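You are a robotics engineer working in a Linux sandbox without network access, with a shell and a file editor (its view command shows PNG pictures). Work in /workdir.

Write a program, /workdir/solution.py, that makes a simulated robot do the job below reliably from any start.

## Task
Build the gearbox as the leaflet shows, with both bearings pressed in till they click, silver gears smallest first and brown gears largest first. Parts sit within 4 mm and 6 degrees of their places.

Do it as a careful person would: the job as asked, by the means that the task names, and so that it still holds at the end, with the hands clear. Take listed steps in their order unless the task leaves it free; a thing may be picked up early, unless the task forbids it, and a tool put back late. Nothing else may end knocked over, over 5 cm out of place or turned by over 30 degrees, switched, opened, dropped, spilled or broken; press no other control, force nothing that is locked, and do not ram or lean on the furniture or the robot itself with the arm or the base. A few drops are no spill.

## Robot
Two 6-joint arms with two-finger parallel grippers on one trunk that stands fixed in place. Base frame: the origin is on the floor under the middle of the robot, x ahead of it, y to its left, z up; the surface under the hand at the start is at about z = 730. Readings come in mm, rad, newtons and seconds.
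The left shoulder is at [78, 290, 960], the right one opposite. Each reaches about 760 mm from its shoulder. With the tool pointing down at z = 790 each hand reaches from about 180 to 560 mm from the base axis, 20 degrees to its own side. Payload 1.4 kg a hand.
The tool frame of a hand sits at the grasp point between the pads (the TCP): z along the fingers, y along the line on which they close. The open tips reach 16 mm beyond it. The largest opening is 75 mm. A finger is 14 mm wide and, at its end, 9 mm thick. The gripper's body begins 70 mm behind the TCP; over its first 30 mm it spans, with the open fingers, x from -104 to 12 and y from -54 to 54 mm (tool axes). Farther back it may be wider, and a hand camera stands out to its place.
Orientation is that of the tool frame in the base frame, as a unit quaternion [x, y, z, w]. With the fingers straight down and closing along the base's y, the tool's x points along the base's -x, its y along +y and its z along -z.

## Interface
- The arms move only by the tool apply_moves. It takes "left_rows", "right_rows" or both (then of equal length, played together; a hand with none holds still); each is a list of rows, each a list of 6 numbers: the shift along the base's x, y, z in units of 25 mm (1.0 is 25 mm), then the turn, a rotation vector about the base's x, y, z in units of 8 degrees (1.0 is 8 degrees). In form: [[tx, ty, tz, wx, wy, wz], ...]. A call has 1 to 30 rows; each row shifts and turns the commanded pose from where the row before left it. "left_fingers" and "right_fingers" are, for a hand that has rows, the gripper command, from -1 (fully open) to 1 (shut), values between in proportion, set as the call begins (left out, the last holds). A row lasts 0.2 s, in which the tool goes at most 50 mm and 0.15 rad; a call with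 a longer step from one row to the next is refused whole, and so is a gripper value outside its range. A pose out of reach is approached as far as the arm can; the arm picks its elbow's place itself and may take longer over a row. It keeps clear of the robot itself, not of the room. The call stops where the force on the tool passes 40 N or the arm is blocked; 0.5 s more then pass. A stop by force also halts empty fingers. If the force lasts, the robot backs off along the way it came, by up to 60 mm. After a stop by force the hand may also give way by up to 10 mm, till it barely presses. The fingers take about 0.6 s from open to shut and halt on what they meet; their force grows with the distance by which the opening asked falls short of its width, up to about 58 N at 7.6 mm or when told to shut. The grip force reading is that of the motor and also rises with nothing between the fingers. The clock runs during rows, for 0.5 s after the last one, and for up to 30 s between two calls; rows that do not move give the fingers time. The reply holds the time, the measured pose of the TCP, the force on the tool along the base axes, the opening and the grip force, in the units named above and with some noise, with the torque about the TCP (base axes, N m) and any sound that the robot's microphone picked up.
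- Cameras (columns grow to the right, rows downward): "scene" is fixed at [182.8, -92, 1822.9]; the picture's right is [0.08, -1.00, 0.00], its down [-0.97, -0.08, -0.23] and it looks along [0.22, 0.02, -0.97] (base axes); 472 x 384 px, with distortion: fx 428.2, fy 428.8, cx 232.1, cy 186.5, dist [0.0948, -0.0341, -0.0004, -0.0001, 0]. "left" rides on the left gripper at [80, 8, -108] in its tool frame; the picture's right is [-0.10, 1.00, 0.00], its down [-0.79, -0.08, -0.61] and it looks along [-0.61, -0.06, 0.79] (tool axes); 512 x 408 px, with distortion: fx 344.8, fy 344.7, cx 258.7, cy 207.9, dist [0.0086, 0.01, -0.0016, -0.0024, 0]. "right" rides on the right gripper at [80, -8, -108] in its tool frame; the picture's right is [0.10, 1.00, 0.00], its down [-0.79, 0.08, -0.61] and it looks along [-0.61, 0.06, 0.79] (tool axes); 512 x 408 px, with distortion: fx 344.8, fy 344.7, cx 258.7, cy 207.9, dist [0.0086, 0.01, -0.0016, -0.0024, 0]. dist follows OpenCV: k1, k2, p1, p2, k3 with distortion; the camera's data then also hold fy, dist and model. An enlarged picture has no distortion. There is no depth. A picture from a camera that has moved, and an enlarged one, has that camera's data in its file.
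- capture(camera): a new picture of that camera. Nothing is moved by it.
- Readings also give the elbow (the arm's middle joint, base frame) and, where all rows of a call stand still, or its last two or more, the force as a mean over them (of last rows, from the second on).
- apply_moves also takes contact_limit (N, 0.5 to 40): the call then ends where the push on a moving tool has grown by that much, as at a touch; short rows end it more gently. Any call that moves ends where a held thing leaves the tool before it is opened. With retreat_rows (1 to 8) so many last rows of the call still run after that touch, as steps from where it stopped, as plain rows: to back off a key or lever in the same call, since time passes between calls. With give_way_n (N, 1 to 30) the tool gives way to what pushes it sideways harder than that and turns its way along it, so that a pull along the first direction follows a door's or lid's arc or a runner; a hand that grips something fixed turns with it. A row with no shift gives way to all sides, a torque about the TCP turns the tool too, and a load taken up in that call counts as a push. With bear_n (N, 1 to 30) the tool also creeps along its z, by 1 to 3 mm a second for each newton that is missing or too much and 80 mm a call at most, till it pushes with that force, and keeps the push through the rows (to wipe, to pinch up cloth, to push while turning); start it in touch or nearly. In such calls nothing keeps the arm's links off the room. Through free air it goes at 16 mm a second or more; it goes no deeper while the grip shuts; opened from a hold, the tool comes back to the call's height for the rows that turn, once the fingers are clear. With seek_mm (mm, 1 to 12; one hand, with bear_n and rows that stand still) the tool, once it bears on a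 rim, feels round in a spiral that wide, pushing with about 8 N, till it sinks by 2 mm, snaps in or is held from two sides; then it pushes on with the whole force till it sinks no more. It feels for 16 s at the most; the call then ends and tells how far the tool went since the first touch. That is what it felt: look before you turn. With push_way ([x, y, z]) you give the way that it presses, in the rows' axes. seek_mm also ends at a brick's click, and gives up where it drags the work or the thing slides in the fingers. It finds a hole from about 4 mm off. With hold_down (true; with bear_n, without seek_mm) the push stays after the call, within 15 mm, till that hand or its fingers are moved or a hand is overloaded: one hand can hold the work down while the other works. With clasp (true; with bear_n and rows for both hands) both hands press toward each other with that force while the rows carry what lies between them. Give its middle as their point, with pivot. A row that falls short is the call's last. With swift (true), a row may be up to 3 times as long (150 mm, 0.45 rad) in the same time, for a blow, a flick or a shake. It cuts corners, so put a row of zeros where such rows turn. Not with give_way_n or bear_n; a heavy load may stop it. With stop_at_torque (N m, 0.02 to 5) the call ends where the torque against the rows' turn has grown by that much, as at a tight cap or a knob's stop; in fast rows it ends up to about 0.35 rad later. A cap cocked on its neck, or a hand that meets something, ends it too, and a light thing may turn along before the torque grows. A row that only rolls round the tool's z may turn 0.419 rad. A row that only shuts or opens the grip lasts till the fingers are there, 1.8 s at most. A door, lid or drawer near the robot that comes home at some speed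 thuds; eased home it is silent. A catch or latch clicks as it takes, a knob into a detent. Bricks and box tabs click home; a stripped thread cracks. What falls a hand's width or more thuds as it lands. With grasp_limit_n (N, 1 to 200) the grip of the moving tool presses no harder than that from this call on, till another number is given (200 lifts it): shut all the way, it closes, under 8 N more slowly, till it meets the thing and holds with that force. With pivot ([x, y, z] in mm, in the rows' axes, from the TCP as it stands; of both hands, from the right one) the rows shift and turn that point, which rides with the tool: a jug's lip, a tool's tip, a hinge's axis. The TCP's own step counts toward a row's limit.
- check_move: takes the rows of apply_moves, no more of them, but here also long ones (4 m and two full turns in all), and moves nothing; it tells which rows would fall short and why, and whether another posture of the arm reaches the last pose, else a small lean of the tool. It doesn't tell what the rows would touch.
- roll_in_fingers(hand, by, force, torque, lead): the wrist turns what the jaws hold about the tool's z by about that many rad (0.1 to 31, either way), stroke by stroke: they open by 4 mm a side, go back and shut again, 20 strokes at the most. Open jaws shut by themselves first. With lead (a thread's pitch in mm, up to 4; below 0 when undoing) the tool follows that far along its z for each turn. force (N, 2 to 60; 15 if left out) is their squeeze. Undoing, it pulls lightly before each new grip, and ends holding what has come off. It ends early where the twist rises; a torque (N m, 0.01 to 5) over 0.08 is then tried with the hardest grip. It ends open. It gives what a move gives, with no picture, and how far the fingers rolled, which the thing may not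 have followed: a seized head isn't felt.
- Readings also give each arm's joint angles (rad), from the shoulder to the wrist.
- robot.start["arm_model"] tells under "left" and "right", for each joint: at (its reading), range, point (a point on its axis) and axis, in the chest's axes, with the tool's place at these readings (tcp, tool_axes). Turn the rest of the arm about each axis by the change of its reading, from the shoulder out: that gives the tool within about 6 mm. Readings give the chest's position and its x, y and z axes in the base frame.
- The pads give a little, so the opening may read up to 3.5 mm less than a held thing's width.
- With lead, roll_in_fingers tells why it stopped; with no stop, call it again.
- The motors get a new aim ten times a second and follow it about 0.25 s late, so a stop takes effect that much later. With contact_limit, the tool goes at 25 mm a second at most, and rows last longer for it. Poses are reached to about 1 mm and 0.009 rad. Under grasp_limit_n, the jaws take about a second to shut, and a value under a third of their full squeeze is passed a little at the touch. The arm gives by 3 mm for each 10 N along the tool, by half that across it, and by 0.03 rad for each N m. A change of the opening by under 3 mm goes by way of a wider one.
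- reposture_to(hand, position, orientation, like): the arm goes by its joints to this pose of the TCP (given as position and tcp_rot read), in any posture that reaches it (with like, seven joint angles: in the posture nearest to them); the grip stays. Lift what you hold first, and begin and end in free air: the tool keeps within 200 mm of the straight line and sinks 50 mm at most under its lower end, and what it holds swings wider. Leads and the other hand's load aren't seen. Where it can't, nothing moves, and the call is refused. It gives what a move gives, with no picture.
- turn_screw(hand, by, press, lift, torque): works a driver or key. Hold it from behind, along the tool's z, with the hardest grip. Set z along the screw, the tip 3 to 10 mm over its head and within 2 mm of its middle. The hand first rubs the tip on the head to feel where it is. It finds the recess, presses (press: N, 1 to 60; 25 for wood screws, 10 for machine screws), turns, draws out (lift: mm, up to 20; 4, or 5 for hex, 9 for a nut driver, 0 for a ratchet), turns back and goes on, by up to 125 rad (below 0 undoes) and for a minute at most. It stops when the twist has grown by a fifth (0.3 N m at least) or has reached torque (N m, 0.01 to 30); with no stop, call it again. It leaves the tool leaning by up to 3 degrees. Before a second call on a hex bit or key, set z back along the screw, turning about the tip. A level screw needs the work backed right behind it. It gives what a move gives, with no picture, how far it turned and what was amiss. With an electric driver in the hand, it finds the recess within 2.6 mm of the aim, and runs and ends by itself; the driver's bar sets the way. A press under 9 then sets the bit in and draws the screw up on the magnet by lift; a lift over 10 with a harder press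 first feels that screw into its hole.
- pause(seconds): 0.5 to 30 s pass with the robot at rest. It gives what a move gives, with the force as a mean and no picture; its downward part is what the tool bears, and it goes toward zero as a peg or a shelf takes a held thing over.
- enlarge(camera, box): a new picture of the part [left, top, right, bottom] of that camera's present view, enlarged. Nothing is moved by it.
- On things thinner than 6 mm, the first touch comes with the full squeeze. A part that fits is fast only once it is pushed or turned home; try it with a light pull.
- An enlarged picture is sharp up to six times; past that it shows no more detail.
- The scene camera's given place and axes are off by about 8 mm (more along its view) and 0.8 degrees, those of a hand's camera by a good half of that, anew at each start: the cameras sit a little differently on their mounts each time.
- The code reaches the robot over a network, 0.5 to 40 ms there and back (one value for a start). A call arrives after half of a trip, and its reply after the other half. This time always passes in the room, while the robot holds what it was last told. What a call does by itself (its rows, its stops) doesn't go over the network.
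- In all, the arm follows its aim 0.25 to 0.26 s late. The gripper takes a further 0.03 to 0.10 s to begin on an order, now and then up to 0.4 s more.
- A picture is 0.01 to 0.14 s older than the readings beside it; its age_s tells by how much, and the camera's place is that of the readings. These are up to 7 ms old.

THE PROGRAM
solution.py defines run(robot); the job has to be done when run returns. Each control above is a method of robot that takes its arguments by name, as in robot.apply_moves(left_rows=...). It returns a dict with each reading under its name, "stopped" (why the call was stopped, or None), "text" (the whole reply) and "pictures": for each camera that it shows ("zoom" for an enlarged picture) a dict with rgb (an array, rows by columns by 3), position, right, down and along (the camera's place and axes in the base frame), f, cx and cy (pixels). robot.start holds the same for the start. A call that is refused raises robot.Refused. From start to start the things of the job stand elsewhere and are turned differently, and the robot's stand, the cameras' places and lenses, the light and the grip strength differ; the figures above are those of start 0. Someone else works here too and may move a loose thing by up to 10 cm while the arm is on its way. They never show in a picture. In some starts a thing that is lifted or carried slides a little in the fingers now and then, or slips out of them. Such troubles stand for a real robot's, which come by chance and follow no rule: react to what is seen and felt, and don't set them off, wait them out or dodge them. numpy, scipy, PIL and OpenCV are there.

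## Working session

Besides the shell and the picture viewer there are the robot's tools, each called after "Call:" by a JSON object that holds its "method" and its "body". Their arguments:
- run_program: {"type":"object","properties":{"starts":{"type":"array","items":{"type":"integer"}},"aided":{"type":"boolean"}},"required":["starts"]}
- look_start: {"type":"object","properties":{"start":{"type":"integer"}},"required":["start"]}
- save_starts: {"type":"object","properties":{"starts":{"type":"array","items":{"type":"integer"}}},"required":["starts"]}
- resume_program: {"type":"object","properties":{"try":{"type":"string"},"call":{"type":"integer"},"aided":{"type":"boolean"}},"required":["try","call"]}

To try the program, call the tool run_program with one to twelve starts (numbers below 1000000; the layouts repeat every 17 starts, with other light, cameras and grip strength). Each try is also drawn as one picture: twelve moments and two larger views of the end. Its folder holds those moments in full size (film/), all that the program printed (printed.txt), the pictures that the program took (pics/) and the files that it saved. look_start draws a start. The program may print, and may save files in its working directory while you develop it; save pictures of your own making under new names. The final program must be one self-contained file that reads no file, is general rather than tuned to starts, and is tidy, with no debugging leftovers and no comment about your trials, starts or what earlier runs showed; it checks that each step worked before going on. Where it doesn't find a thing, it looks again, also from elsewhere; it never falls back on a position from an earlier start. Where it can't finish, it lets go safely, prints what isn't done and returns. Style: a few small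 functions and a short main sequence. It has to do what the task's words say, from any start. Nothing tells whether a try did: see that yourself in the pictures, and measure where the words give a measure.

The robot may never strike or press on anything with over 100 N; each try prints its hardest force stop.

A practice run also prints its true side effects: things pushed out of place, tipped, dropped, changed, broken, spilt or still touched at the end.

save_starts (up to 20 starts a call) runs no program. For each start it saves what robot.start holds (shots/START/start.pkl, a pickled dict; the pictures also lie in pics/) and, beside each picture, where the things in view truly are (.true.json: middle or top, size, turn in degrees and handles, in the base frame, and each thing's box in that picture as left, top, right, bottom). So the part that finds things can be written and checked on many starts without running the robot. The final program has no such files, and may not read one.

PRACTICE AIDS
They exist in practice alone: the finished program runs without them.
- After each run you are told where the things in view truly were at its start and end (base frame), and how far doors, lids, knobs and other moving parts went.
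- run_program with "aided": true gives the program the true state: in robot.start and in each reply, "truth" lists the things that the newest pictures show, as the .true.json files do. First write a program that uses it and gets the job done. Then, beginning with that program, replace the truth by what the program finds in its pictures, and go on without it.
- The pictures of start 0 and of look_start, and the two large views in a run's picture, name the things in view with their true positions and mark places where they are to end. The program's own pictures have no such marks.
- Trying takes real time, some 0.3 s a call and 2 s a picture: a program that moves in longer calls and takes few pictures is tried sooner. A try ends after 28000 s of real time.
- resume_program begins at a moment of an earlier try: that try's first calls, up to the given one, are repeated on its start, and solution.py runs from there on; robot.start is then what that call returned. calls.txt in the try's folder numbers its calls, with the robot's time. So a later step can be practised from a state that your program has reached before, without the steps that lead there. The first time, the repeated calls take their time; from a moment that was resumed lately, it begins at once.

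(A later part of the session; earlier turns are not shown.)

```bash
cd /workdir; cat src/d_arm.py src/e_bench.py
```

```text
# ---------------------------------------------------------------- an arm

DETAIL = 4.5                # pixels to the mm, at the most
SLAB = (170, 893)           # x and z of the front edge of the trunk, on which the arms stand
BULK = np.array([(x, y, z, 0) for x in (-104, 12) for y in (-54, 54) for z in (-70, -100)]      # the hand, as balls
                + [(0, 54, -30, 0), (0, -54, -30, 0), (80, 0, -108, 0), (80, 0, -135, 0)]
                + [(-44, 0, -110, 55), (-44, 0, -167, 50)], float)
FINGER = ((16, -7, 8), (4, -28, 8), (-12, -44, 15), (-60, -80, 28))     # z, the x of its back, its thickness
TIPS = np.array([[0.0, 0, 12]])
MIDDLE = np.array([400, 0, TABLE])                      # of the work
DOUBTS = np.repeat([8, 3, 2, 1.5, 1], [3, 3, 1, 6, 3])  # how large each of the error_terms may be


def camera_pose(picture):
    result = pose(picture["position"])
    result[:3, :3] = Rotation.from_matrix(np.c_[picture["right"], picture["down"], picture["along"]]).as_matrix()
    return result


def hand_lumps(opening):
    """The fingers' sections, the gripper's body and its camera, as lumps of eight corners in the tool frame."""
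    cuts = np.array([[(x, opening / 2 + y, z) for x in (back, 7) for y in (0, thick)] for z, back, thick in FINGER])
    body = [(x, y, z) for x in (-108, 16) for y in (-58, 58) for z in (-66, -130)]
    camera = [(x, y, z) for face in (((64, -102), (64, -142)), ((89, -102), (105, -122))) for y in (-26, 26) for x, z in face]
    fingers = [np.vstack(ends) * (1, side, 1) for ends in zip(cuts, cuts[1:]) for side in (1, -1)]
    return fingers + [np.array(body, float), np.array(camera, float)]


class Arm:
    """One arm with its camera. Its readings are corrected by what the pictures have shown."""

    def __init__(self, robot, name):
        self.robot, self.name, self.reply = robot, name, robot.start
        self.side = 1 if name == "left" else -1
        self.base = np.array([60.0, 300.0 * self.side, 960.0])
        picture = robot.start["pictures"][name]
        self.f, self.centre = picture["f"], np.array([picture["cx"], picture["cy"]])
        self.read_camera = camera_pose(picture)
        self.mount = self.read_mount = inv(self.read_tool()) @ self.read_camera
        self.errors, self.doubts, self.rest_error = np.zeros(len(DOUBTS)), np.diag(DOUBTS ** 2), np.zeros(6)
        self.gauged, self.bumps = False, 0
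        self.clicks = 0                         # bearings heard to snap in, less those heard to pop out
        self.held, self.grip = None, None       # the part in the fingers, and its pose in the tool frame
        self.spoilt = False                     # whether this hold has had its chance

    def read_tool(self):
        rotation = Rotation.from_quat(self.reply[self.name + "_tcp_rot"]).as_rotvec(degrees=True)
        return pose(self.reply[self.name + "_position"], rotation)

    @property
    def opening(self):
        return self.reply[self.name + "_width"]

    @property
    def tool(self):
        return self.corrected(self.read_camera @ inv(self.mount))

    def corrected(self, tool, way=1):
        """Where the tool truly is at this reading or, the other way, what is read where it truly is."""
        return nudged(tool, tool[:3, 3], *np.split(way * (self.error_terms(tool) @ self.errors + self.rest_error), 2))

    def skeleton(self, tools):
        """The wrist's place, and the directions outward, to the left and along the link that carries it."""
        wrist = carry(tools, (-44, 0, -166.7))
        out = unit((wrist - self.base) * (1, 1, 0))
        left = np.cross(UP, out)
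        return wrist, out, left, unit(np.cross(left, np.cross(tools[..., :3, 2], left)))

    def bends(self, tools):
        """The span from the shoulder to that link, and the angles of the shoulder and the elbow in rad."""
        wrist, out, _, link = self.skeleton(tools)
        arm = wrist - 73.7 * link - self.base
        far, high = dot(arm, out) - 20, arm[..., 2]
        span = np.hypot(far, high)
        bend = np.arccos(np.clip((span ** 2 - 264 ** 2 - 252.2 ** 2) / (2 * 264 * 252.2), -1, 1))
        return span, np.arctan2(far, high) - np.arctan2(252.2 * np.sin(bend), 264 + 252.2 * np.cos(bend)), bend

    def error_terms(self, tool):
        """How the tool is shifted and turned by errors in the arm's stand, its joints' zeros and its camera's mount."""
        wrist, out, left, link = self.skeleton(tool)
        tcp, own, shoulder, lean = tool[:3, 3], tool[:3, :3].T, self.base + 20 * out, self.bends(tool)[1]
        elbow = shoulder + 264 * (np.sin(lean) * out + np.cos(lean) * UP)
        axes = [(MIDDLE, UP), (self.base, UP), (shoulder, left), (elbow, left),
                (wrist - 73.7 * link, left), (wrist, np.cross(left, link)), (wrist, own[2])] + [(tcp, axis) for axis in own]
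        turns = [np.r_[np.radians(np.cross(axis, tcp - point)), axis] for point, axis in axes]
        return np.vstack([np.c_[np.vstack([np.eye(3), own]), np.zeros((6, 3))]] + turns).T

    def learn(self, true_tool):
        """A step of a Kalman filter for the errors. What they don't explain holds till the arm travels on."""
        read = self.read_camera @ inv(self.mount)
        terms, error = self.error_terms(read), np.r_[(true_tool - read)[:3, 3], rotation_of(true_tool @ inv(read))]
        gain = self.doubts @ terms.T @ inv(terms @ self.doubts @ terms.T + np.diag([4] * 3 + [0.3] * 3))
        self.errors = self.errors + gain @ (error - terms @ self.errors)
        self.doubts = self.doubts - gain @ terms @ self.doubts
        self.rest_error = error - terms @ self.errors

    def strain(self, tools):
        """How near the joints are to their ends, and the hand to the trunk: 0 is easy, above 1 is out of reach."""
        tools = nudged(tools, MIDDLE, -self.errors[:3], -self.errors[6] * UP)
        (_, out, left, link), (span, shoulder, bend) = self.skeleton(tools), self.bends(tools)
        x, z, ahead = tools[..., :3, 0], tools[..., :3, 2], np.cross(left, link)
        nod = np.pi - np.arctan2(dot(z, out), -z[..., 2]) - shoulder - bend - 0.24
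        roll = np.arctan2(dot(np.cross(ahead, x), z), dot(ahead, x))
        beyond = carry(tools, BULK[:, :3])[..., ::2] - SLAB
        gap = (norm(np.maximum(beyond, 0), axis=-1) + np.minimum(beyond.max(-1), 0) - BULK[:, 3]).min(-1)
        return np.max([(span - 470) / 44, (200 - span) / 60, (abs(nod) - 1.3) / 0.2, (abs(roll) - 1.5) / 0.48,
                       (shoulder - 1.6) / 0.4, (-0.5 - shoulder) / 0.5, (abs(dot(z, left)) - 0.5) / 0.45,
                       (38 - gap) / 30, 0 * span], axis=0)

    def send(self, rows, **options):
        rows = (np.array(rows, float) / ((25,) * 3 + (8,) * 3)).tolist()
        self.note(self.robot.apply_moves(**{self.name + "_rows": rows}, **options))
        part = self.held
        if part and self.opening < 0.4 * part.width:
            self.open(part.width + 14)
            raise Lost(part)
        return self.reply["stopped"]

    def note(self, reply):
        self.reply = reply
        self.read_camera = self.read_tool() @ self.read_mount
        heard = reply["text"].partition("heard:")[2].partition("\n")[0]
        self.clicks += heard.count("snap") - heard.count("pop")

    def rest(self, seconds):
        self.note(self.robot.pause(seconds=seconds))

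    def polar(self, tool):
        spoke = tool[:3, 3] - self.base
        wrist = Rotation.from_matrix((turn("z", -heading(spoke)) @ tool @ DOWN)[:3, :3]).as_euler("YXZ", degrees=True)
        return np.r_[heading(spoke), norm(spoke[:2]), spoke[2], wrist]

    def from_polar(self, values):
        angle, far, high, pitch, side, roll = np.transpose(values)
        spoke = pose(self.base) @ turn("z", angle) @ pose(np.stack([far, 0 * far, high], -1))
        return spoke @ turn("y", pitch) @ turn("x", side) @ turn("z", roll) @ DOWN

    def move(self, target, pace=1.0):
        """Goes to the pose on an arc round the arm's base. It swings while it is drawn in, and rises early."""
        start, end = (self.polar(self.corrected(tool, -1)) for tool in (self.tool, target))
        outward, upward = np.sign(end - start)[1:3]
        haste = np.array([outward, -outward, upward] + [-outward] * 3)
        for count in range(1, 200):
            share = (1 - np.cos(np.linspace(0, np.pi, count + 1)))[:, None] / 2
            path = self.from_polar(start + (share + 0.9 * haste * share * (1 - share)) * (end - start))
            rows = np.c_[np.diff(path[:, :3, 3], axis=0), rotation_of(path[1:] @ inv(path[:-1]))]
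            if norm(rows[:, :3], axis=1).max() < 42 * pace and norm(rows[:, 3:], axis=1).max() < 8.3:
                break
        for first in range(0, count, 30):
            if self.send(rows[first:first + 30]):
                self.bumps += 1
                raise (Setback if self.bumps < 4 else GiveUp)(f"the {self.name} arm was stopped on its way")

    def travel(self, target, pace=1.0):
        """A move through free air, after which the arm has come to rest. Tells whether it got there."""
        stretched = max(self.strain(target), self.strain(self.tool)) > 0.6
        self.rest_error = np.zeros(6)
        for leeway in (12, 25):
            self.move(target, pace * (0.5 if stretched else 1))
            self.rest(2.0 if stretched else 0.5)
            if norm((target - self.tool)[:3, 3]) < leeway:
                return True
        return False

    def nudge(self, goal, limit=14, exact=False):
        """A slow move, which ends at a touch. An exact one always arrives from the same side,
        so that the friction in the joints always holds the tool back alike."""
        loop = np.r_[4 * self.skeleton(goal)[2] + 8 * UP, 0, 0, 0] * exact
        step = np.r_[(goal - self.tool)[:3, 3], rotation_of(goal @ inv(self.tool))] + loop
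        count = int(min(max(norm(step[:3]) / 4.5, norm(step[3:]) / 3) + 1, 26))
        self.send([step / count] * count + [0 * loop, 0 * loop, -loop / 2, -loop / 2] * exact, contact_limit=limit)
        if self.strain(self.tool) > 0.6:
            self.rest(1.5)

    def touch_down(self, level):
        """Sinks in small steps till the tool, which should come to a stand near this level, sinks no more."""
        heights = [np.inf] * 4
        while len(heights) < 20 and heights[-1] > level - 12:
            self.send([(0, 0, -1.5, 0, 0, 0)] * 2, contact_limit=7)
            heights.append(self.tool[2, 3])
            steps = 4 if heights[-1] > level + 8 else 2
            if heights[-1 - steps] - heights[-1] < 1.2 * steps:
                return

    def bear_down(self, force, **options):
        self.send(np.zeros((10, 6)), bear_n=force, push_way=[0, 0, -1], **options)

    def open(self, opening):
        if self.held:
            self.held.pose, self.held = self.tool @ self.grip, None
        self.send(np.zeros((3, 6)), **{self.name + "_fingers": max(1 - opening / 37.5, -1)})

    def shut(self, part):
        """Grips the part, which the pads centre and square."""
        grip = inv(self.tool) @ part.pose
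        pinch = carry(grip, (0, 0, part.grip_height))
        square = np.degrees(np.cross(grip[:3, 2], unit(grip[:3, 2] * (1, 0, 1))))
        self.held, self.grip, self.spoilt = part, nudged(grip, pinch, pinch * (0, -1, 0), square), False
        self.send(np.zeros((5, 6)), **{self.name + "_fingers": 1})
        if not -4 < self.opening - part.width < 0.4:
            self.open(part.width + 14)
            raise Setback(f"the fingers did not shut on the {part.name} alone")

    def held_lumps(self, tool):
        return [carry(tool @ self.grip, lump) for lump in self.held.body()] if self.held else []

    def lumps(self):
        *fingers, body, _ = hand_lumps(self.opening)
        return [carry(self.tool, lump) for lump in fingers + [body[::2]]] + self.held_lumps(self.tool)

    def park(self):
        home = self.from_polar(np.array([45.0 * self.side, 200, 40, 0, 0, 0]))
        if norm((home - self.tool)[:3, 3]) > 40:
            self.move(home)

    def view_poses(self, point, distance, swing, pitch):
        """Tool poses from which the camera has the point in the free half of its picture, and how ill each suits."""
        aside, lean, extra = np.reshape(np.meshgrid(range(-60, 61, 20), range(0, 50, 5), range(0, 200, 10)), (3, -1))
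        tools = turn("z", heading(point - self.base) + swing + aside) @ turn("y", -lean) @ DOWN
        sight = unit(np.array([0, -0.3, 1])) @ self.mount[:3, :3].T
        tools[:, :3, 3] = point - dot(tools[:, :3, :3], (np.outer(distance + extra, sight) + self.mount[:3, 3])[:, None])
        back = carry(tools, self.mount[:3, 3]) - point
        past_trunk = point[0] + back[:, 0] * np.clip((SLAB[1] - point[2]) / back[:, 2], 0, 1) - SLAB[0]
        cost = abs(lean - pitch) + abs(aside) + extra / 3 + (30 - past_trunk).clip(0)
        return tools, cost + 1000 * (self.strain(tools) - 0.5).clip(0) + 1e4 * (tools[:, 2, 3] < SAFE + 16)

    def sees(self, part, placed, grazing=0.17):
        """Whether the part, at this pose, is in the camera's picture and not seen too much from the side."""
        local = inv(self.tool @ self.mount) @ placed
        sight = unit(carry(local, part.middle))
        inside = all(abs(sight[:2]) < (0.65 * sight[2], 0.52 * sight[2]))
        return inside and -sight @ local[:3, 2] > part.steepest - grazing

    def look(self, points=None, width=100):
        """A picture of at least that width, enlarged round the points or else round the upper middle."""
        middle = np.array([256.0, 0])
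        if points is not None:
            local = carry(inv(self.tool @ self.mount), points)
            pixels = local[:, :2] / np.maximum(local[:, 2:], 20) * self.f + self.centre
            middle = (pixels.min(0) + pixels.max(0)) / 2
            width = min(max(*np.ptp(pixels, axis=0) * (1, 1.25), width, 512 * self.f / DETAIL / local[:, 2].mean()), 510)
        size = np.array([width, width / 1.25])
        corner = np.clip(middle - size / 2, 0, (512, 408) - size)
        picture = self.robot.enlarge(camera=self.name, box=np.r_[corner, corner + size].round().tolist())
        picture = picture["pictures"]["zoom"]
        self.read_camera = camera_pose(picture)
        view = View(picture, self.tool @ self.mount)
        view.hide(self.lumps())
        return view

    def gauge_fingers(self):
        """Finds where the fingers truly are for the camera. Tells whether they were seen."""
        fingers = Fingers(self.opening)
        view = self.look(carry(self.tool, np.vstack(fingers.outline)[:, :3]))
        view.hide([])
        guesses = self.tool @ pose(RANDOM.normal(0, 4.5, (3000, 3)))
        guesses = guesses[np.argsort(-view.rate(fingers, guesses, 0))[:6]]
        fits = np.array([view.snap(fingers, guess, (8, 5, 3, 2, 2), 1e12) for guess in guesses])
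        scores = view.rate(fingers, fits)
        if scores.max() > fingers.good:
            self.mount, self.gauged = inv(fits[scores.argmax()]) @ view.camera, True
        return self.gauged


# ---------------------------------------------------------------- what is on the table

GRID = np.array([[1.0, 0, 0], [0, 1, 700], [0, 0, 1]])      # from the table's x and y to a map's pixels
GRID_SIZE = (1100, 1400)
GRID_X, GRID_Y = np.meshgrid(*(np.arange(size, dtype=np.float32) - GRID[axis, 2] for axis, size in enumerate(GRID_SIZE)))


def map_values(image, points):
    u, v = np.moveaxis(points[..., :2] + GRID[:2, 2] + 0.5, -1, 0).astype(int)
    return image[v.clip(0, GRID_SIZE[1] - 1), u.clip(0, GRID_SIZE[0] - 1)]


def footprint(lump):
    return cv2.convexHull(np.round(lump[:, :2] + GRID[:2, 2]).astype(np.int32))


class Bench:
    """The arms, and what they have seen of the housing, the parts and the table."""

    def __init__(self, robot):
        self.arms = [Arm(robot, "left"), Arm(robot, "right")]
        self.busy = self.arms[0]
        self.housing, self.parts = Housing(), leaflet_parts()
        self.clutter = np.ones(GRID_SIZE[::-1], np.float32)

    def use(self, arm):
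        for other in self.arms:
            if other is not arm:
                other.park()
        self.busy = arm
        return arm

    def nearest_arm(self, point):
        return self.use(min(self.arms, key=lambda arm: norm(point - arm.base)))

    def seat(self, part):
        return self.housing.pose @ part.seat

    def stack(self, y):
        """The parts on the axis at this y of the housing that are in it, from the bottom up."""
        return [part for part in self.parts if part.seat[1, 3] == y and (part.fitted or part.placed)]

    def loose(self):
        """Whether there is a bearing in the housing that has not clicked, or has popped out since."""
        return sum(arm.clicks for arm in self.arms) < sum(part.fitted or part.placed for part in self.parts[:2])

    def next_part(self):
        waiting = [part for part in self.parts if part.in_the_way] + [part for part in self.parts if not part.fitted]
        return self.busy.held or next(iter(waiting), None)

    def off_seat(self, part):
        """How far from its place the part was last seen: under 1 it sits, under 4 it is nearly in.
        It can't lie too deep, so that counts for little."""
        x, y, z = part.place - carry(self.seat(part), part.middle)
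        return max(norm((x, y, max(z, z / 3))) / 3, tilt_of(part.pose) / 5)

    def may_rest(self, points, floor):
        """Whether the points lie where the parts are laid out or, for a raised floor, over the housing."""
        x, y, _ = np.moveaxis(points - self.housing.pose[:3, 3], -1, 0)
        if floor:
            return (abs(x) < 85) & (abs(y) < 125)
        return (-200 < x) & (x < 325) & (abs(y) < 430) & ((abs(x) > 45) | (abs(y) > 90))

    def face(self, arm, point, distance, swing=0.0, pitch=0.0):
        """Brings the arm's camera before the point, or as near there as it gets."""
        tools, cost = self.use(arm).view_poses(point, distance, swing, pitch)
        if self.housing.pose is not None:
            x, y, z = np.moveaxis(carry(tools, np.vstack(hand_lumps(75))), -1, 0)
            cost += 10 * (self.housing.fence(x, y, 20) - z).max(1).clip(0, 100)
        try:
            arm.travel(tools[cost.argmin()])
        except Setback as setback:
            print(f"Looking from here, as {setback}.")

    def look(self, arm, thing=None, margin=0.0, width=100, placed=None):
        """A picture round the thing, in which the hand and what is built up above the thing don't count."""
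        points = None if thing is None else carry(thing.pose if placed is None else placed, thing.hull)
        if margin:
            points = np.vstack([points + margin * step for step in np.vstack([np.eye(3), -np.eye(3)])])
        view = arm.look(points, width)
        level = np.vstack(thing.lumps())[:, 2].max() if thing in self.parts else TABLE
        built = [lump for part in self.parts if part.fitted and part is not thing for lump in part.lumps()]
        built += self.housing.lumps() if thing in self.parts else []
        view.hide(arm.lumps() + [np.maximum(lump, (-1e4, -1e4, level)) for lump in built if lump[:, 2].max() > level + 3])
        return view

    def sight_housing(self, arm, slack, expected=None):
        """Looks at the housing and corrects the arm's readings by it. Tells whether it was seen."""
        housing = self.housing
        expected = housing.pose if expected is None else expected
        view = self.look(arm, housing, slack, placed=expected)
        housing.seen_from(carry(inv(expected), view.eye))
        score, seen = view.follow(housing, expected, slack)
        if score > housing.good:
            housing.pose = pose(np.r_[seen[:2, 3], TABLE]) if housing.pose is None else housing.pose
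            arm.learn(housing.pose @ inv(seen) @ arm.tool)
        return score > housing.good

    def find_housing(self, arm):
        """Searches for the housing from one place after another, and checks a find from close up."""
        for x, y in ((400, 0), (340, 100), (460, -100), (460, 100), (340, -100), (400, 0)):
            point = np.array([x, y, TABLE]) if self.housing.pose is None else self.housing.place
            self.face(arm, point, 420, y / 10)
            if arm.gauged or arm.gauge_fingers():
                self.housing.seen_from(1e4 * UP)
                if any(self.sight_housing(arm, 6, seen) for _, seen in arm.look(None, 510).search(self.housing)):
                    return self.calibrate(arm)
        raise Setback(f"the {arm.name} hand's camera did not find the housing and its own fingers")

    def calibrate(self, arm):
        """Sights the housing in several postures, so that the arm's errors show."""
        for distance, swing, pitch in ((320, 0, 0), (260, 45, 0), (260, 35, 30), (260, -35, 30), (260, -45, 0)):
            self.face(arm, self.housing.place, distance, swing * arm.side, pitch)
            self.sight_housing(arm, 15)

    def track(self, arm, part, slack, grace=0.13):
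        """Looks closely at the part where it should be, and tells whether it is there."""
        view = self.look(arm, part, slack + 6)
        score, seen = view.follow(part, part.pose, slack)
        expected = [part.place] + ([carry(self.seat(part), part.middle)] if part.placed else [])
        near = norm(carry(seen, part.middle) - expected, axis=1).min() < slack + 3
        if view.believes(part, score + grace * near, seen):
            part.pose, part.score = part.steadied(seen, np.eye(4)), score
            return True
        return False

    def scan(self, arm, view, parts, lead=0.0):
        """Searches the picture for these parts. A find at a new place is checked from close up,
        and has to lead the old one's score by so much."""
        anywhere = (0, 10, 30, 55, 80) if self.parts[2].fitted else (0, 10, 30)
        laid_out = (0, 0, 0) if len(parts) < 4 else (0,)
        finds = [(score, part, seen) for part in parts
                 for score, seen in view.search(part, self.may_rest, anywhere if part.strayed else laid_out)]
        for score, part, seen in sorted(finds, key=lambda find: -find[0]):
            middle, before = carry(seen, part.middle), (part.pose, part.score)
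            bar = 0 if part.pose is None else part.score + lead
            rivals = [other for other in self.parts + [self.housing] * isinstance(part, Shaft)
                      if other is not part and other.pose is not None and view.in_line(middle, other)]
            same = part.pose is not None and norm(part.place - middle) < 30
            if part not in parts or any(score < (part.good + 0.07 if part.strayed else rival.score) for rival in rivals):
                continue
            if part.pose is not None and score < max(part.good, 0 if same else part.score - 0.15):
                continue
            part.pose = seen
            if not (same and not part.doubtful or self.track(arm, part, 3, 0) and part.score > bar):
                part.pose, part.score = before
                continue
            parts = [other for other in parts if other is not part]
            for rival in rivals:
                if not rival.fitted and norm(rival.place - middle) < 0.7 * (rival.radius + part.radius):
                    rival.pose = None

    def note_clutter(self, view, middle, radius):
        """Enters the picture's strong edges round this point in the map of the table."""
        to_picture = (view.lens @ inv(view.camera) @ pose((0, 0, TABLE + 6)))[:, [0, 1, 3]] @ inv(GRID)
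        layers = np.dstack([cv2.GaussianBlur(view.field[..., 2] ** 10 * view.shown, (0, 0), 1), view.shown])
        layers = cv2.warpPerspective(layers, to_picture, GRID_SIZE, flags=cv2.INTER_LINEAR | cv2.WARP_INVERSE_MAP)
        fresh = (layers[..., 1] > 0.9) & (np.hypot(GRID_X - middle[0], GRID_Y - middle[1]) < radius)
        self.clutter[fresh] = cv2.dilate(layers[..., 0], np.ones((5, 5)))[fresh]

    def clear_round(self, part):
        """Takes the part's own edges off the map, and draws straight rims on where it hides them."""
        own = np.zeros_like(self.clutter)
        for lump in part.lumps():
            cv2.fillConvexPoly(own, footprint(lump), 1)
        own = cv2.dilate(own, cv2.getStructuringElement(cv2.MORPH_ELLIPSE, (13, 13))) > 0
        self.clutter[own] = 0
        left, top = np.maximum(part.place[:2] + GRID[:2, 2] - 130, 0).astype(int)
        window = np.s_[top:top + 260, left:left + 260]
        patch = self.clutter[window].copy()
        for end in np.round(20 * circle(1, 0, 72)[:36, :2]).astype(int):
            stroke = cv2.line(np.zeros((41, 41), np.uint8), 20 - end, 20 + end, 1)
            rims = cv2.dilate(cv2.erode(patch, stroke), stroke, iterations=2)
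            self.clutter[window] = np.maximum(self.clutter[window], rims * own[window])

    def outlooks(self, near):
        """Points of the table to look at, each with the distance, swing and pitch; first those round this place."""
        if near is not None:
            yield from ((np.r_[near[:2], TABLE + 10], 280, *angle) for angle in ((0, 0), (50, 25), (-50, 25), (0, 30)))
        for shift, *angle in ((0, 0, 0), (-60, 40, 0), (45, -40, 0), (20, 0, 25)):
            cells = [self.housing.pose[:3, 3] + (x + shift, y * side + shift * side / 2, 0) for side in (1, -1)
                     for x, y in ((-60, 90), (-60, 270), (90, 270), (240, 270), (240, 90), (90, 90))]
            for cell in cells if near is None else sorted(cells, key=lambda cell: norm(cell - near)):
                yield cell, 340, *angle

    def survey(self, wanted, near=None, least=0):
        """Looks over the table from at least so many places, till the wanted parts are found."""
        for count, (point, distance, swing, pitch) in enumerate(self.outlooks(near)):
            bar = 0.06 if count < 2 * least else -1
            if count >= least and all(part.pose is not None and part.score > part.good + bar for part in wanted):
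                return
            arm = self.nearest_arm(point)
            self.face(arm, point, distance, swing * arm.side, pitch)
            view = self.look(arm, width=300)
            self.note_clutter(view, point, 160)
            view.hide(arm.lumps())
            alike = [part.colour for part in wanted if part.strayed]
            self.scan(arm, view, [part for part in self.parts if part.pose is None or part in wanted and part.doubtful
                                  or part.colour in alike and not part.fitted])

    def find_again(self, part):
        """Looks for a part that has gone: in its seat, if it may have fallen there, and all over the table."""
        if part.last_place is not None and norm((part.last_place - self.seat(part)[:3, 3])[:2]) < 30:
            part.pose = self.seat(part)
            self.face(self.busy, part.place, 250)
            if self.sight_housing(self.busy, 12) and self.track(self.busy, part, 25):
                part.placed = True
                return
            part.pose = None
        self.survey([part], part.last_place, least=part.steps // 2)
        if part.pose is None:
            raise GiveUp(f"the {part.name} was not found")
        part.placed = self.off_seat(part) < 4
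```

```bash
cd /workdir; cat src/c_vision.py; cat dev/x_log.py; cat dev/tl.sh; ls runs | tail -15
```

```text
# ---------------------------------------------------------------- seeing

def sample(image, u, v):
    return cv2.remap(image, u.astype(np.float32), v.astype(np.float32), cv2.INTER_LINEAR)


class View:
    """One enlarged picture, with the pose of its camera."""

    def __init__(self, picture, camera):
        self.rgb, self.f, self.camera = np.ascontiguousarray(picture["rgb"]), picture["f"], camera
        self.lens = np.array([[self.f, 0, picture["cx"], 0], [0, self.f, picture["cy"], 0], [0, 0, 1, 0]])
        image = cv2.GaussianBlur(np.sqrt(self.rgb.astype(np.float32) / 255 + 0.02), (0, 0), 1.0)
        self.slope = gx, gy = cv2.Sobel(image, -1, 1, 0, scale=1 / 8), cv2.Sobel(image, -1, 0, 1, scale=1 / 8)
        power = (gx * gx + gy * gy).mean(2) + 1e-12
        soft = sum(cv2.GaussianBlur(slope, (0, 0), 3) ** 2 for slope in self.slope).mean(2)
        crisp = np.maximum(power - soft, 0)
        self.faint = float(np.clip(2 * np.sqrt(np.quantile(power, 0.4)), 0.003, 0.006))
        self.field = np.dstack([(gx * gx - gy * gy).mean(2), (2 * gx * gy).mean(2), power])
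        self.field *= (crisp / (crisp + self.faint ** 2) / power)[..., None]
        self.hide([])

    @property
    def eye(self):
        return self.camera[:3, 3]

    def hide(self, lumps):
        """Leaves out what these convex lumps cover."""
        self.shown = np.ones(self.rgb.shape[:2], np.float32)
        for lump in lumps:
            hull = cv2.convexHull(self.pixels(lump).clip(-9999, 9999).astype(np.int32))
            cv2.fillConvexPoly(self.shown, hull, 0)
        self.shown = cv2.erode(self.shown, np.ones((7, 7)), borderValue=0)
        field = self.field * self.shown[..., None]
        self.levels = [np.dstack([cv2.GaussianBlur(field[..., :2], (0, 0), blur), self.shown])
                       for blur in (3.0, 1.5, 0.3)]

    def pixels(self, points):
        image = carry(self.lens @ inv(self.camera), points)
        return image[..., :2] / np.maximum(image[..., 2:], 1)

    def on_plane(self, pixels, z):
        rays = np.c_[(pixels - self.lens[:2, 2]) / self.f, np.ones(len(pixels))] @ self.camera[:3, :3].T
        return self.eye + rays * ((z - self.eye[2]) / np.minimum(rays[:, 2], -0.05))[:, None]

    def trace(self, edges, poses):
        """Pixel places and pixel directions of the edges, for each pose."""
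        matrix = (self.lens @ inv(self.camera) @ poses).astype(np.float32)
        edges = edges.astype(np.float32)
        point, way = matrix[..., :3] @ edges[:, :3].T + matrix[..., 3:], matrix[..., :3] @ edges[:, 3:].T
        u, v = (point[:, axis] / np.maximum(point[:, 2], 1) for axis in (0, 1))
        return u, v, way[:, 0] - u * way[:, 2], way[:, 1] - v * way[:, 2]

    def cosines(self, thing, poses):
        return (unit(self.eye - carry(poses, thing.middle)) * poses[:, :3, 2]).sum(1).clip(-1, 1)

    def rate(self, thing, poses, level=2, most=400):
        """For each pose, how well the picture shows the thing's edges there, from 0 to 1."""
        poses = thing.facing(poses, self.eye)
        cosines, shares = self.cosines(thing, poses), []
        for group, edges in enumerate(thing.outline):
            chosen = RANDOM.permutation(len(edges))[:most // len(thing.outline)]
            visible = thing.visible(group, cosines)[:, chosen]
            u, v, du, dv = self.trace(edges[chosen], poses)
            field = sample(self.levels[level], u, v) * visible[..., None]
            match = (field[..., 0] * (dv * dv - du * du) - field[..., 1] * 2 * du * dv) / (du * du + dv * dv + 1e-9)
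            shares.append(match.sum(1) / np.maximum(field[..., 2].sum(1), thing.shown * visible.sum(1) + 1e-3))
        shares[2:] = [share + 0.3 * cosines ** 6 for share in shares[2:]]       # little texture shows end on
        return np.prod(np.maximum(shares, 0.01), 0) ** (1 / len(shares)) if level else np.mean(shares, 0)

    def offsets(self, pixels, normals, reach):
        """How far along its normal the nearest clear edge lies from each pixel, and how sure that is."""
        steps = np.arange(-reach - 1, reach + 1.1, 0.5)
        u, v = (pixels[:, axis, None] + steps * normals[:, axis, None] for axis in (0, 1))
        gx, gy = (sample(slope, u, v) for slope in self.slope)
        nx, ny = normals[:, 0, None, None], normals[:, 1, None, None]
        across, along = norm(gx * nx + gy * ny, axis=2) / 1.73, norm(gy * nx - gx * ny, axis=2) / 1.73
        inner = across[:, 1:-1]
        peak = (inner > across[:, :-2]) & (inner >= across[:, 2:]) & (inner > 2 * along[:, 1:-1])
        merit = peak * inner / (inner + 0.01) * np.exp(-(steps[1:-1] / reach) ** 2)
        row, best = np.arange(len(pixels)), merit.argmax(1) + 1
        before, top, after = across[row, best - 1], across[row, best], across[row, best + 1]
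        offset = steps[best] + 0.25 * (before - after) / np.minimum(before - 2 * top + after, -1e-9)
        weight = (merit.max(1) > 0) * top ** 2 / (top ** 2 + self.faint ** 2) * sample(self.shown, u, v).min(1)
        return np.where(weight > 0, offset, 0), weight

    def snap(self, thing, placed, reaches=(3, 2, 2), stiffness=10.0):
        """Draws the thing's edges onto those of the picture; stiffness holds its turn back."""
        for reach in reaches:
            placed = thing.facing(placed, self.eye)
            cosine = self.cosines(thing, placed[None])
            edges = np.vstack([edges[thing.visible(group, cosine)[0]] for group, edges in enumerate(thing.outline[:2])])
            if len(edges) < 10:
                break
            u, v, du, dv = (values[0] for values in self.trace(edges, placed[None]))
            normals = unit(np.c_[-dv, du])
            offset, weight = self.offsets(np.c_[u, v], normals, reach)
            local = carry(inv(self.camera) @ placed, edges[:, :3])
            pull = np.c_[normals, -(normals * local[:, :2]).sum(1) / local[:, 2]] * self.f / local[:, 2:]
            pull, about = pull @ self.camera[:3, :3].T, carry(placed, thing.middle)
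            slope = np.c_[pull, np.cross(carry(placed, edges[:, :3]) - about, pull)]
            step = np.zeros(6)
            for _ in range(4):
                trust = weight / (1 + ((offset - slope @ step) / (0.3 * reach)) ** 2)
                step = np.linalg.solve(slope.T @ (slope * trust[:, None]) + np.diag([0.01] * 3 + [stiffness] * 3),
                                       slope.T @ (trust * offset))
            placed = nudged(placed, about, step[:3], np.degrees(step[3:]))
        return placed

    def scatter(self, thing, poses, pixels):
        """The poses, each jolted so that the thing's edges move by about so many pixels."""
        about = carry(poses, thing.middle)
        ray = about - self.eye
        step = pixels * norm(ray[0]) / self.f
        noise = RANDOM.normal(size=(len(poses), 7)) * step * RANDOM.random((len(poses), 1))
        return nudged(poses, about, noise[:, :3] + ray * noise[:, 6:] / thing.size * 0.7,
                      np.degrees(noise[:, 3:6] / thing.size) * (1.6, 1.6, 1))

    def climb(self, thing, poses, rounds, likely):
        """Lets each guess climb to a better score, and thins them out from round to round."""
        for level, pixels, brood, keep in rounds:
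            family = self.scatter(thing, np.repeat(poses, brood, 0), pixels)
            family[::brood] = poses
            scores = self.rate(thing, family, level, 120 + 60 * level) * likely(family)
            scores = scores.reshape(-1, brood)
            poses = family[np.arange(len(poses)) * brood + scores.argmax(1)][np.argsort(-scores.max(1))[:keep]]
        return poses

    def fit(self, thing, poses, likely):
        """The best pose near these guesses, with its score first."""
        poses = poses[np.argsort(-self.rate(thing, poses, 0, 100))[:30]]
        poses = self.climb(thing, poses, ((0, 4, 20, 20), (1, 3, 25, 12), (1, 2, 40, 8), (1, 1.5, 40, 4)), likely)
        poses = np.array([self.snap(thing, guess, (4, 3, 2, 2)) for guess in poses])
        scores = self.rate(thing, poses)
        return scores.max(), poses[scores.argmax()]

    def follow(self, thing, placed, slack):
        """The score and pose of the thing, which should be within about slack mm of the given pose."""
        def likely(poses):
            """Seen from the side, a flatter outline would fit any streaks, so its tilt has to stay."""
            sideways = 1 - abs(self.cosines(thing, placed[None]))
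            return 1 / (1 + (sideways * tilt_of(inv(placed) @ poses) / 12) ** 2)

        count = int(min(300 + 20 * slack ** 2, 5000))
        spread = RANDOM.normal(size=(count, 6)) * RANDOM.random((count, 1)) ** 0.5
        poses = nudged(placed, carry(placed, thing.middle), 0.7 * slack * spread[:, :3],
                       min(slack * 15 / thing.size, 4) * spread[:, 3:])
        guesses = [self.fit(thing, poses, likely)[1], placed]
        guesses += [self.snap(thing, guess, (16, 12, 8, 5, 3, 2, 2)[2 * (slack < 8):]) for guess in guesses]
        scores = self.rate(thing, np.array(guesses), most=2000)
        best = np.argmax(scores * likely(np.array(guesses)))
        return scores[best], guesses[best]

    def colour_share(self, thing, poses):
        """For each pose, the share of the thing's face that has the thing's colour."""
        if thing.colour is None:
            return np.ones(len(poses))
        u, v = np.moveaxis(self.pixels(carry(poses, thing.patches)), -1, 0)
        red, green, blue = np.moveaxis(sample(self.rgb, u, v).astype(np.float32) + 1, -1, 0)
        yellowish = green - blue > 0.25 * (red - blue)
        brown = (blue < 0.45 * red) & (green < 0.7 * red) & yellowish
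        is_red = (green < 0.62 * red) & ~yellowish
        shown = sample(self.shown, u, v)
        right = {"brown": brown, "red": is_red, "silver": blue > 0.6 * red, "shiny": ~brown & ~is_red}[thing.colour]
        return (right * shown).sum(1) / (shown.sum(1) + 0.5)

    def believes(self, thing, score, placed):
        """Whether the thing is there. Seen from the side, its face mirrors too much to tell its colour."""
        cosine, steep = self.cosines(thing, placed[None])[0], thing.strayed and tilt_of(placed) > 40
        mirrors = cosine < thing.steepest + 0.1 or steep and thing.colour == "silver" or thing.steepest < 0 and score > 0.6
        coloured = mirrors or self.colour_share(thing, placed[None])[0] > 0.5
        return coloured and cosine > thing.steepest - 0.2 and score + thing.shade * steep > thing.good

    def in_line(self, point, thing):
        """Whether the point lies on the thing, as the picture has it."""
        return norm(np.cross(thing.marks() - self.eye, unit(point - self.eye)), axis=1).min() < 12

    def spots(self, thing, count):
        """Random spots where edges are dense, and the heading along which the edges run there."""
        field = cv2.GaussianBlur(self.field, (0, 0), 9)
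        busy = (field[..., 2] - thing.curved * norm(field[..., :2], axis=2)) * self.shown
        weight = np.maximum(busy - 0.12, 0).ravel() ** 2 + 1e-9
        v, u = np.divmod(RANDOM.choice(busy.size, count, p=weight / weight.sum()), busy.shape[1])
        grain = np.arctan2(field[v, u, 1], field[v, u, 0]) / 2
        pixels, along = np.c_[u, v] + RANDOM.random((count, 2)), np.c_[-np.sin(grain), np.cos(grain)]
        return pixels, heading(self.on_plane(pixels + along, TABLE) - self.on_plane(pixels, TABLE))

    def candidates(self, thing, allowed, floor, count=8000):
        """Fits of the thing at rest so high over the table, each with its score."""
        def likely(poses):
            return thing.resting(poses, floor) * (self.cosines(thing, poses) > thing.steepest)

        pixels, grain = self.spots(thing, count)
        for rests in thing.rests(grain + RANDOM.normal(0, 4, count) + RANDOM.choice((0, 180), count)):
            middle = carry(rests, thing.middle)
            heights = middle[:, 2] - thing.clearance(rests) + floor + RANDOM.normal(3, 5 + floor / 10, count)
            poses = pose(self.on_plane(pixels, heights) - middle) @ rests
            able = (self.colour_share(thing, poses) > 0.3) & (likely(poses) > 0)
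            poses = poses[able & allowed(carry(poses, thing.middle), floor)]
            if not len(poses):
                continue
            poses = poses[np.argsort(-self.rate(thing, poses, 0, 60))]
            poses = poses[apart(thing, poses, 5)[:100]]
            poses = self.climb(thing, poses, ((0, 5, 20, 50), (0, 4, 25, 30), (1, 3, 30, 20), (1, 3, 30, 12)), likely)
            for guess in poses[apart(thing, poses, 20)[:2]]:
                score, placed = self.fit(thing, self.scatter(thing, np.repeat(guess[None], 100, 0), 3), likely)
                if likely(placed[None])[0] > 0.3 and self.believes(thing, score + 0.1, placed):
                    yield score, placed

    def search(self, thing, allowed=lambda points, floor: True, floors=(0,)):
        """Likely poses of the thing, the best first, each with its score."""
        found = [find for floor in floors for find in self.candidates(thing, allowed, floor)]
        found.sort(key=lambda find: -find[0])
        return [found[index] for index in apart(thing, np.reshape([placed for _, placed in found], (-1, 4, 4)), 12)]


def apart(thing, poses, step):
    """The index of the first of the poses in each square of this size."""
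    squares = np.floor(carry(poses, thing.middle)[:, :2] / step) @ (1, 1e4)
    return np.sort(np.unique(squares, return_index=True)[1])


# ---- development logging (not part of the final program)
import pickle as _pk, time as _t, os as _os, builtins as _b, traceback as _tb
cv2.setNumThreads(1); np.set_printoptions(precision=1,suppress=True,linewidth=200)
_out=open('log.txt','w'); _os.makedirs('v',exist_ok=True); _S=dict(n=0,t=0,calls=0,bench=None)
def _log(*a): _b.print('%6.1f'%_S['t'],*a,file=_out,flush=True)
def print(*a): _log('PRINT',*a)
def _wrap(owner,name,before=None,after=None):
    f=owner[name] if isinstance(owner,dict) else getattr(owner,name)
    def g(*a,**k):
        if before: before(*a,**k)
        r=f(*a,**k)
        if after: after(r,*a,**k)
        return r
    owner.__setitem__(name,g) if isinstance(owner,dict) else setattr(owner,name,g)
def _look(v,arm,*a,**k):
    _S['n']+=1; v.n=_S['n']
    _pk.dump(dict(jpg=cv2.imencode('.jpg',v.rgb,[1,95])[1],f=v.f,cx=v.lens[0,2],cy=v.lens[1,2],camera=v.camera,tool=arm.tool,w=arm.opening,h=arm.name),open('v/%d.pkl'%v.n,'wb'))
_wrap(Arm,'look',after=_look)
def _follow(r,v,th,placed,slack):
    _pk.dump((th.name,r[1],placed,r[0],slack,np.packbits(v.shown>0)),open('v/%d.fit'%v.n,'wb'))
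    _log('  see#%d'%v.n,th.name,'%.2f'%r[0],'c%.1f'%v.colour_share(th,r[1][None])[0],carry(r[1],th.middle),'d',carry(r[1],th.middle)-carry(placed,th.middle),'tilt %.1f'%tilt_of(r[1]))
_wrap(View,'follow',after=_follow)
def _send(r,arm,rows,**o):
    p=arm.reply; _S['t']=p['time']; rows=np.array(rows,float); extra=[l for l in p['text'].split('\n') if not l.startswith(('time','left','right','chest','stopped','picture')) and ':' in l and 'head pan' not in l or 'seek' in l]
    _log(' ',arm.name[0],'rows',len(rows),rows.sum(0),o or '','->',arm.tool[:3,3],'F',np.array(p[arm.name+'_force']),'w',arm.opening,'s%.2f'%arm.strain(arm.tool),('STOP '+r.split(': ',1)[-1][:32]) if r else '',*extra)
def _noted(r,arm,reply):
    if 'heard' in reply['text']: _log('SOUND',reply['text'].partition('heard:')[2].partition('\n')[0],'clicks',arm.clicks)
_wrap(Arm,'note',after=_noted)
_wrap(Arm,'send',after=_send)
_G=globals()
def _plan(r,bench,part,*a,**k):
    T=part.pose@r[2]; _log(' plan',part.name,'cost %.1f'%r[0],r[1].name,'slant %.0f'%np.degrees(np.arctan2(-r[2][2,0],-r[2][2,2])),'off %.0f'%part.measure(r[2])[1],'pitch %.0f'%(180-tilt_of(T)),'head %.0f'%heading(-T[:3,0]),'skew %.0f'%np.degrees(r[2][2,1]),'play',r[3],'at',part.place)
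_wrap(_G,'plan_pick',after=_plan)
_wrap(_G,'steer',after=lambda r,*a,**k:_log(' steer off %.2f'%r))
_wrap(_G,'inspect',after=lambda r,b,p:_log(' MISFIT',p.name,r<1,p.place-carry(b.seat(p),p.middle),'%.1f'%tilt_of(p.pose)))
def _gauge(r,b,arm,*a):
    if arm.held and r:
        T=arm.tool@arm.grip; S=arm.held.turned_like(b.seat(arm.held),T); _log('   err',(carry(T,arm.held.guides)-carry(S,arm.held.guides)).ravel(),'tilt %.1f'%tilt_of(T))
_wrap(Bench,'sight_housing',after=_gauge)
_wrap(_G,'check_hold',after=lambda r,arm,*a:_log(' hold',arm.held.name,carry(arm.grip,(0,0,arm.held.grip_height)),'slant %.1f side %.1f'%(arm.held.measure(inv(arm.grip))[0],np.degrees(arm.grip[1,2])),'w',arm.opening))
for _n in('pick','place','press','set_down','draw_in','inspect','deliver','make_fast'):
    if _n in _G: _wrap(_G,_n,before=lambda *a,_n=_n,**k:_log('==',_n,*[x.name for x in a if hasattr(x,'name')],'calls',_S['calls']))
_wrap(Bench,'survey',before=lambda *a,**k:_log('== survey'),after=lambda r,b,*a,**k:_log(' map','; '.join(f"{p.name} {None if p.pose is None else np.round(p.place).astype(int)} {p.score:.2f}" for p in b.parts if not p.fitted)))
_wrap(Bench,'__init__',after=lambda r,b,*a:_S.update(bench=b))
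class _Counter:
    def __init__(s,r): s._r=r
    def __getattr__(s,n):
        f=getattr(s._r,n)
        if not callable(f) or isinstance(f,type): return f
        def g(*a,**k): _S['calls']+=1; r=f(*a,**k); _S['rt']=r.get('time',_S.get('rt')); return r
        return g
def _save(bench,*a,**k):
    th=lambda p:{k:v for k,v in p.__dict__.items() if k in('pose','score','last_place','placed','fitted','tried','detour','in_the_way','steps')}
    ar=lambda a:{k:(v.name if k=='held' and v else v) for k,v in a.__dict__.items() if k not in('robot','reply')}
    _os.makedirs('st',exist_ok=True)
    _pk.dump(dict(parts=[th(p) for p in bench.parts],housing=bench.housing.pose,arms=[ar(a) for a in bench.arms],busy=bench.busy.name,clutter=cv2.imencode('.png',(bench.clutter*255).astype(np.uint8))[1]),open('st/%d_%.1f.pkl'%(_S['calls'],_S['rt']),'wb'))
for _n in('pick','deliver','make_fast'): _wrap(_G,_n,before=_save)
_binit=Bench.__init__
def _resume(b,robot):
    if robot.start['time']<1: return _binit(b,robot)
    import glob
    f=sorted(glob.glob('/workdir/runs/*_start%s*/st/*_%.1f.pkl'%(_os.getcwd().split('start')[-1].split('_')[0].split('/')[0] if 'start' in _os.getcwd() else '',robot.start['time'])))[-1]; D=_pk.load(open(f,'rb')); _log('RESUME',f); _S['resumed']=1
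    b.housing,b.parts=Housing(),leaflet_parts(); b.housing.pose=D['housing']; b.arms=[]; b.clutter=cv2.imdecode(D['clutter'],0).astype(np.float32)/255
    for p,d in zip(b.parts,D['parts']): p.__dict__.update(d)
    for d in D['arms']:
        a=Arm.__new__(Arm); a.__dict__.update(d); a.robot=robot; a.clicks=d.get('clicks',OLD_CLICKS*(a.name=='left')); a.held={p.name:p for p in b.parts}.get(a.held); b.arms.append(a)
    r=robot.pause(seconds=.5); _S['calls']+=int(f.split('/')[-1].split('_')[0])
    for a in b.arms: a.note(r)
    b.busy=[a for a in b.arms if a.name==D['busy']][0]; _S['bench']=b; _fh,_sv=b.find_housing,b.survey
    b.find_housing=lambda arm:None; b.survey=lambda w,*a:None if w is b.parts else _sv(w,*a)
Bench.__init__=_resume
_work=work_on
def work_on(bench,part):
    _work(bench,part)
    if part.name==STOP_AFTER and part.fitted: raise GiveUp('dev stop')
STOP_AFTER=None; OLD_CLICKS=0
_si=shut_in
def shut_in(b,p): return p.in_the_way if _S.get('resumed') else _si(b,p)
_run=run
def run(robot):
    t=_t.time()
    try: _run(_Counter(robot))
    except Exception: _log(_tb.format_exc()); _b.print('CRASH')
    b=_S['bench']; _b.print('fitted',sum(p.fitted for p in b.parts),'loose',b.loose()); _log('END real %.0f'%(_t.time()-t),'cpu %.0f'%_t.process_time(),'calls',_S['calls'],'fitted',sum(p.fitted for p in b.parts),'clicks',sum(a.clicks for a in b.arms),'housing',b.housing.pose[:3,3]); cv2.imwrite('clutter.png',(b.clutter*255).astype(np.uint8))
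_wrap(View,"search",after=lambda r,v,th,*a,**k:r and getattr(th,"strayed",False) and _log("  find#%d"%v.n,th.name,' | '.join('%.2f %s t%.0f'%(s,carry(T,th.middle).round(),tilt_of(T)) for s,T in r[:3])))
def _hump(arm,target,pace=1.0):
    a,b=arm.tool,target; start,end=arm.polar(a),arm.polar(b); o,u=np.sign(end-start)[1:3]; h=np.array([o,-o,u]+[-o]*3); s=np.linspace(0,1,21)[:,None]
    st=arm.strain(arm.from_polar(start+(s+.9*h*s*(1-s))*(end-start)))
    if st.max()>max(st[0],st[-1],.55)+.05: _log('HUMP %.2f %.2f %.2f'%(st[0],st.max(),st[-1]),start,end)
_wrap(Arm,'move',before=_hump)
#!/bin/bash
# tl.sh RUN from to [all]: the log between two times
f=$(ls -d /workdir/runs/$1* | tail -1)/log.txt
awk -v a=$2 -v b=$3 -v all=$4 '$1>=a && $1<=b && (all || !(/ rows /&&!/\{/&&!/STOP/))' $f | sed -e "s/{'contact_limit': \([0-9]*\)}/L\1/" -e "s/'push_way': \[0, 0, -1\]//" -e 's/\[0. 0. 0. 0. 0. 0.\]//' -e "s/the [a-z]* tool went since the first touch/went/" -e "s/{'[a-z]*_fingers': \(-*[0-9]*\.*[0-9]\{0,2\}\)[0-9]*}/fingers \1/" -e 's/  */ /g' -e 's/\[ /[/g' -e 's/the force on the tool changed by/force/' | cut -c1-200
038_start63
038_start64
038_start65
039_start53
039_start54
039_start56
039_start57
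039_start60
039_start62
039_start63
039_start65
039_start66
039_start67
039_start69
039_start72
```

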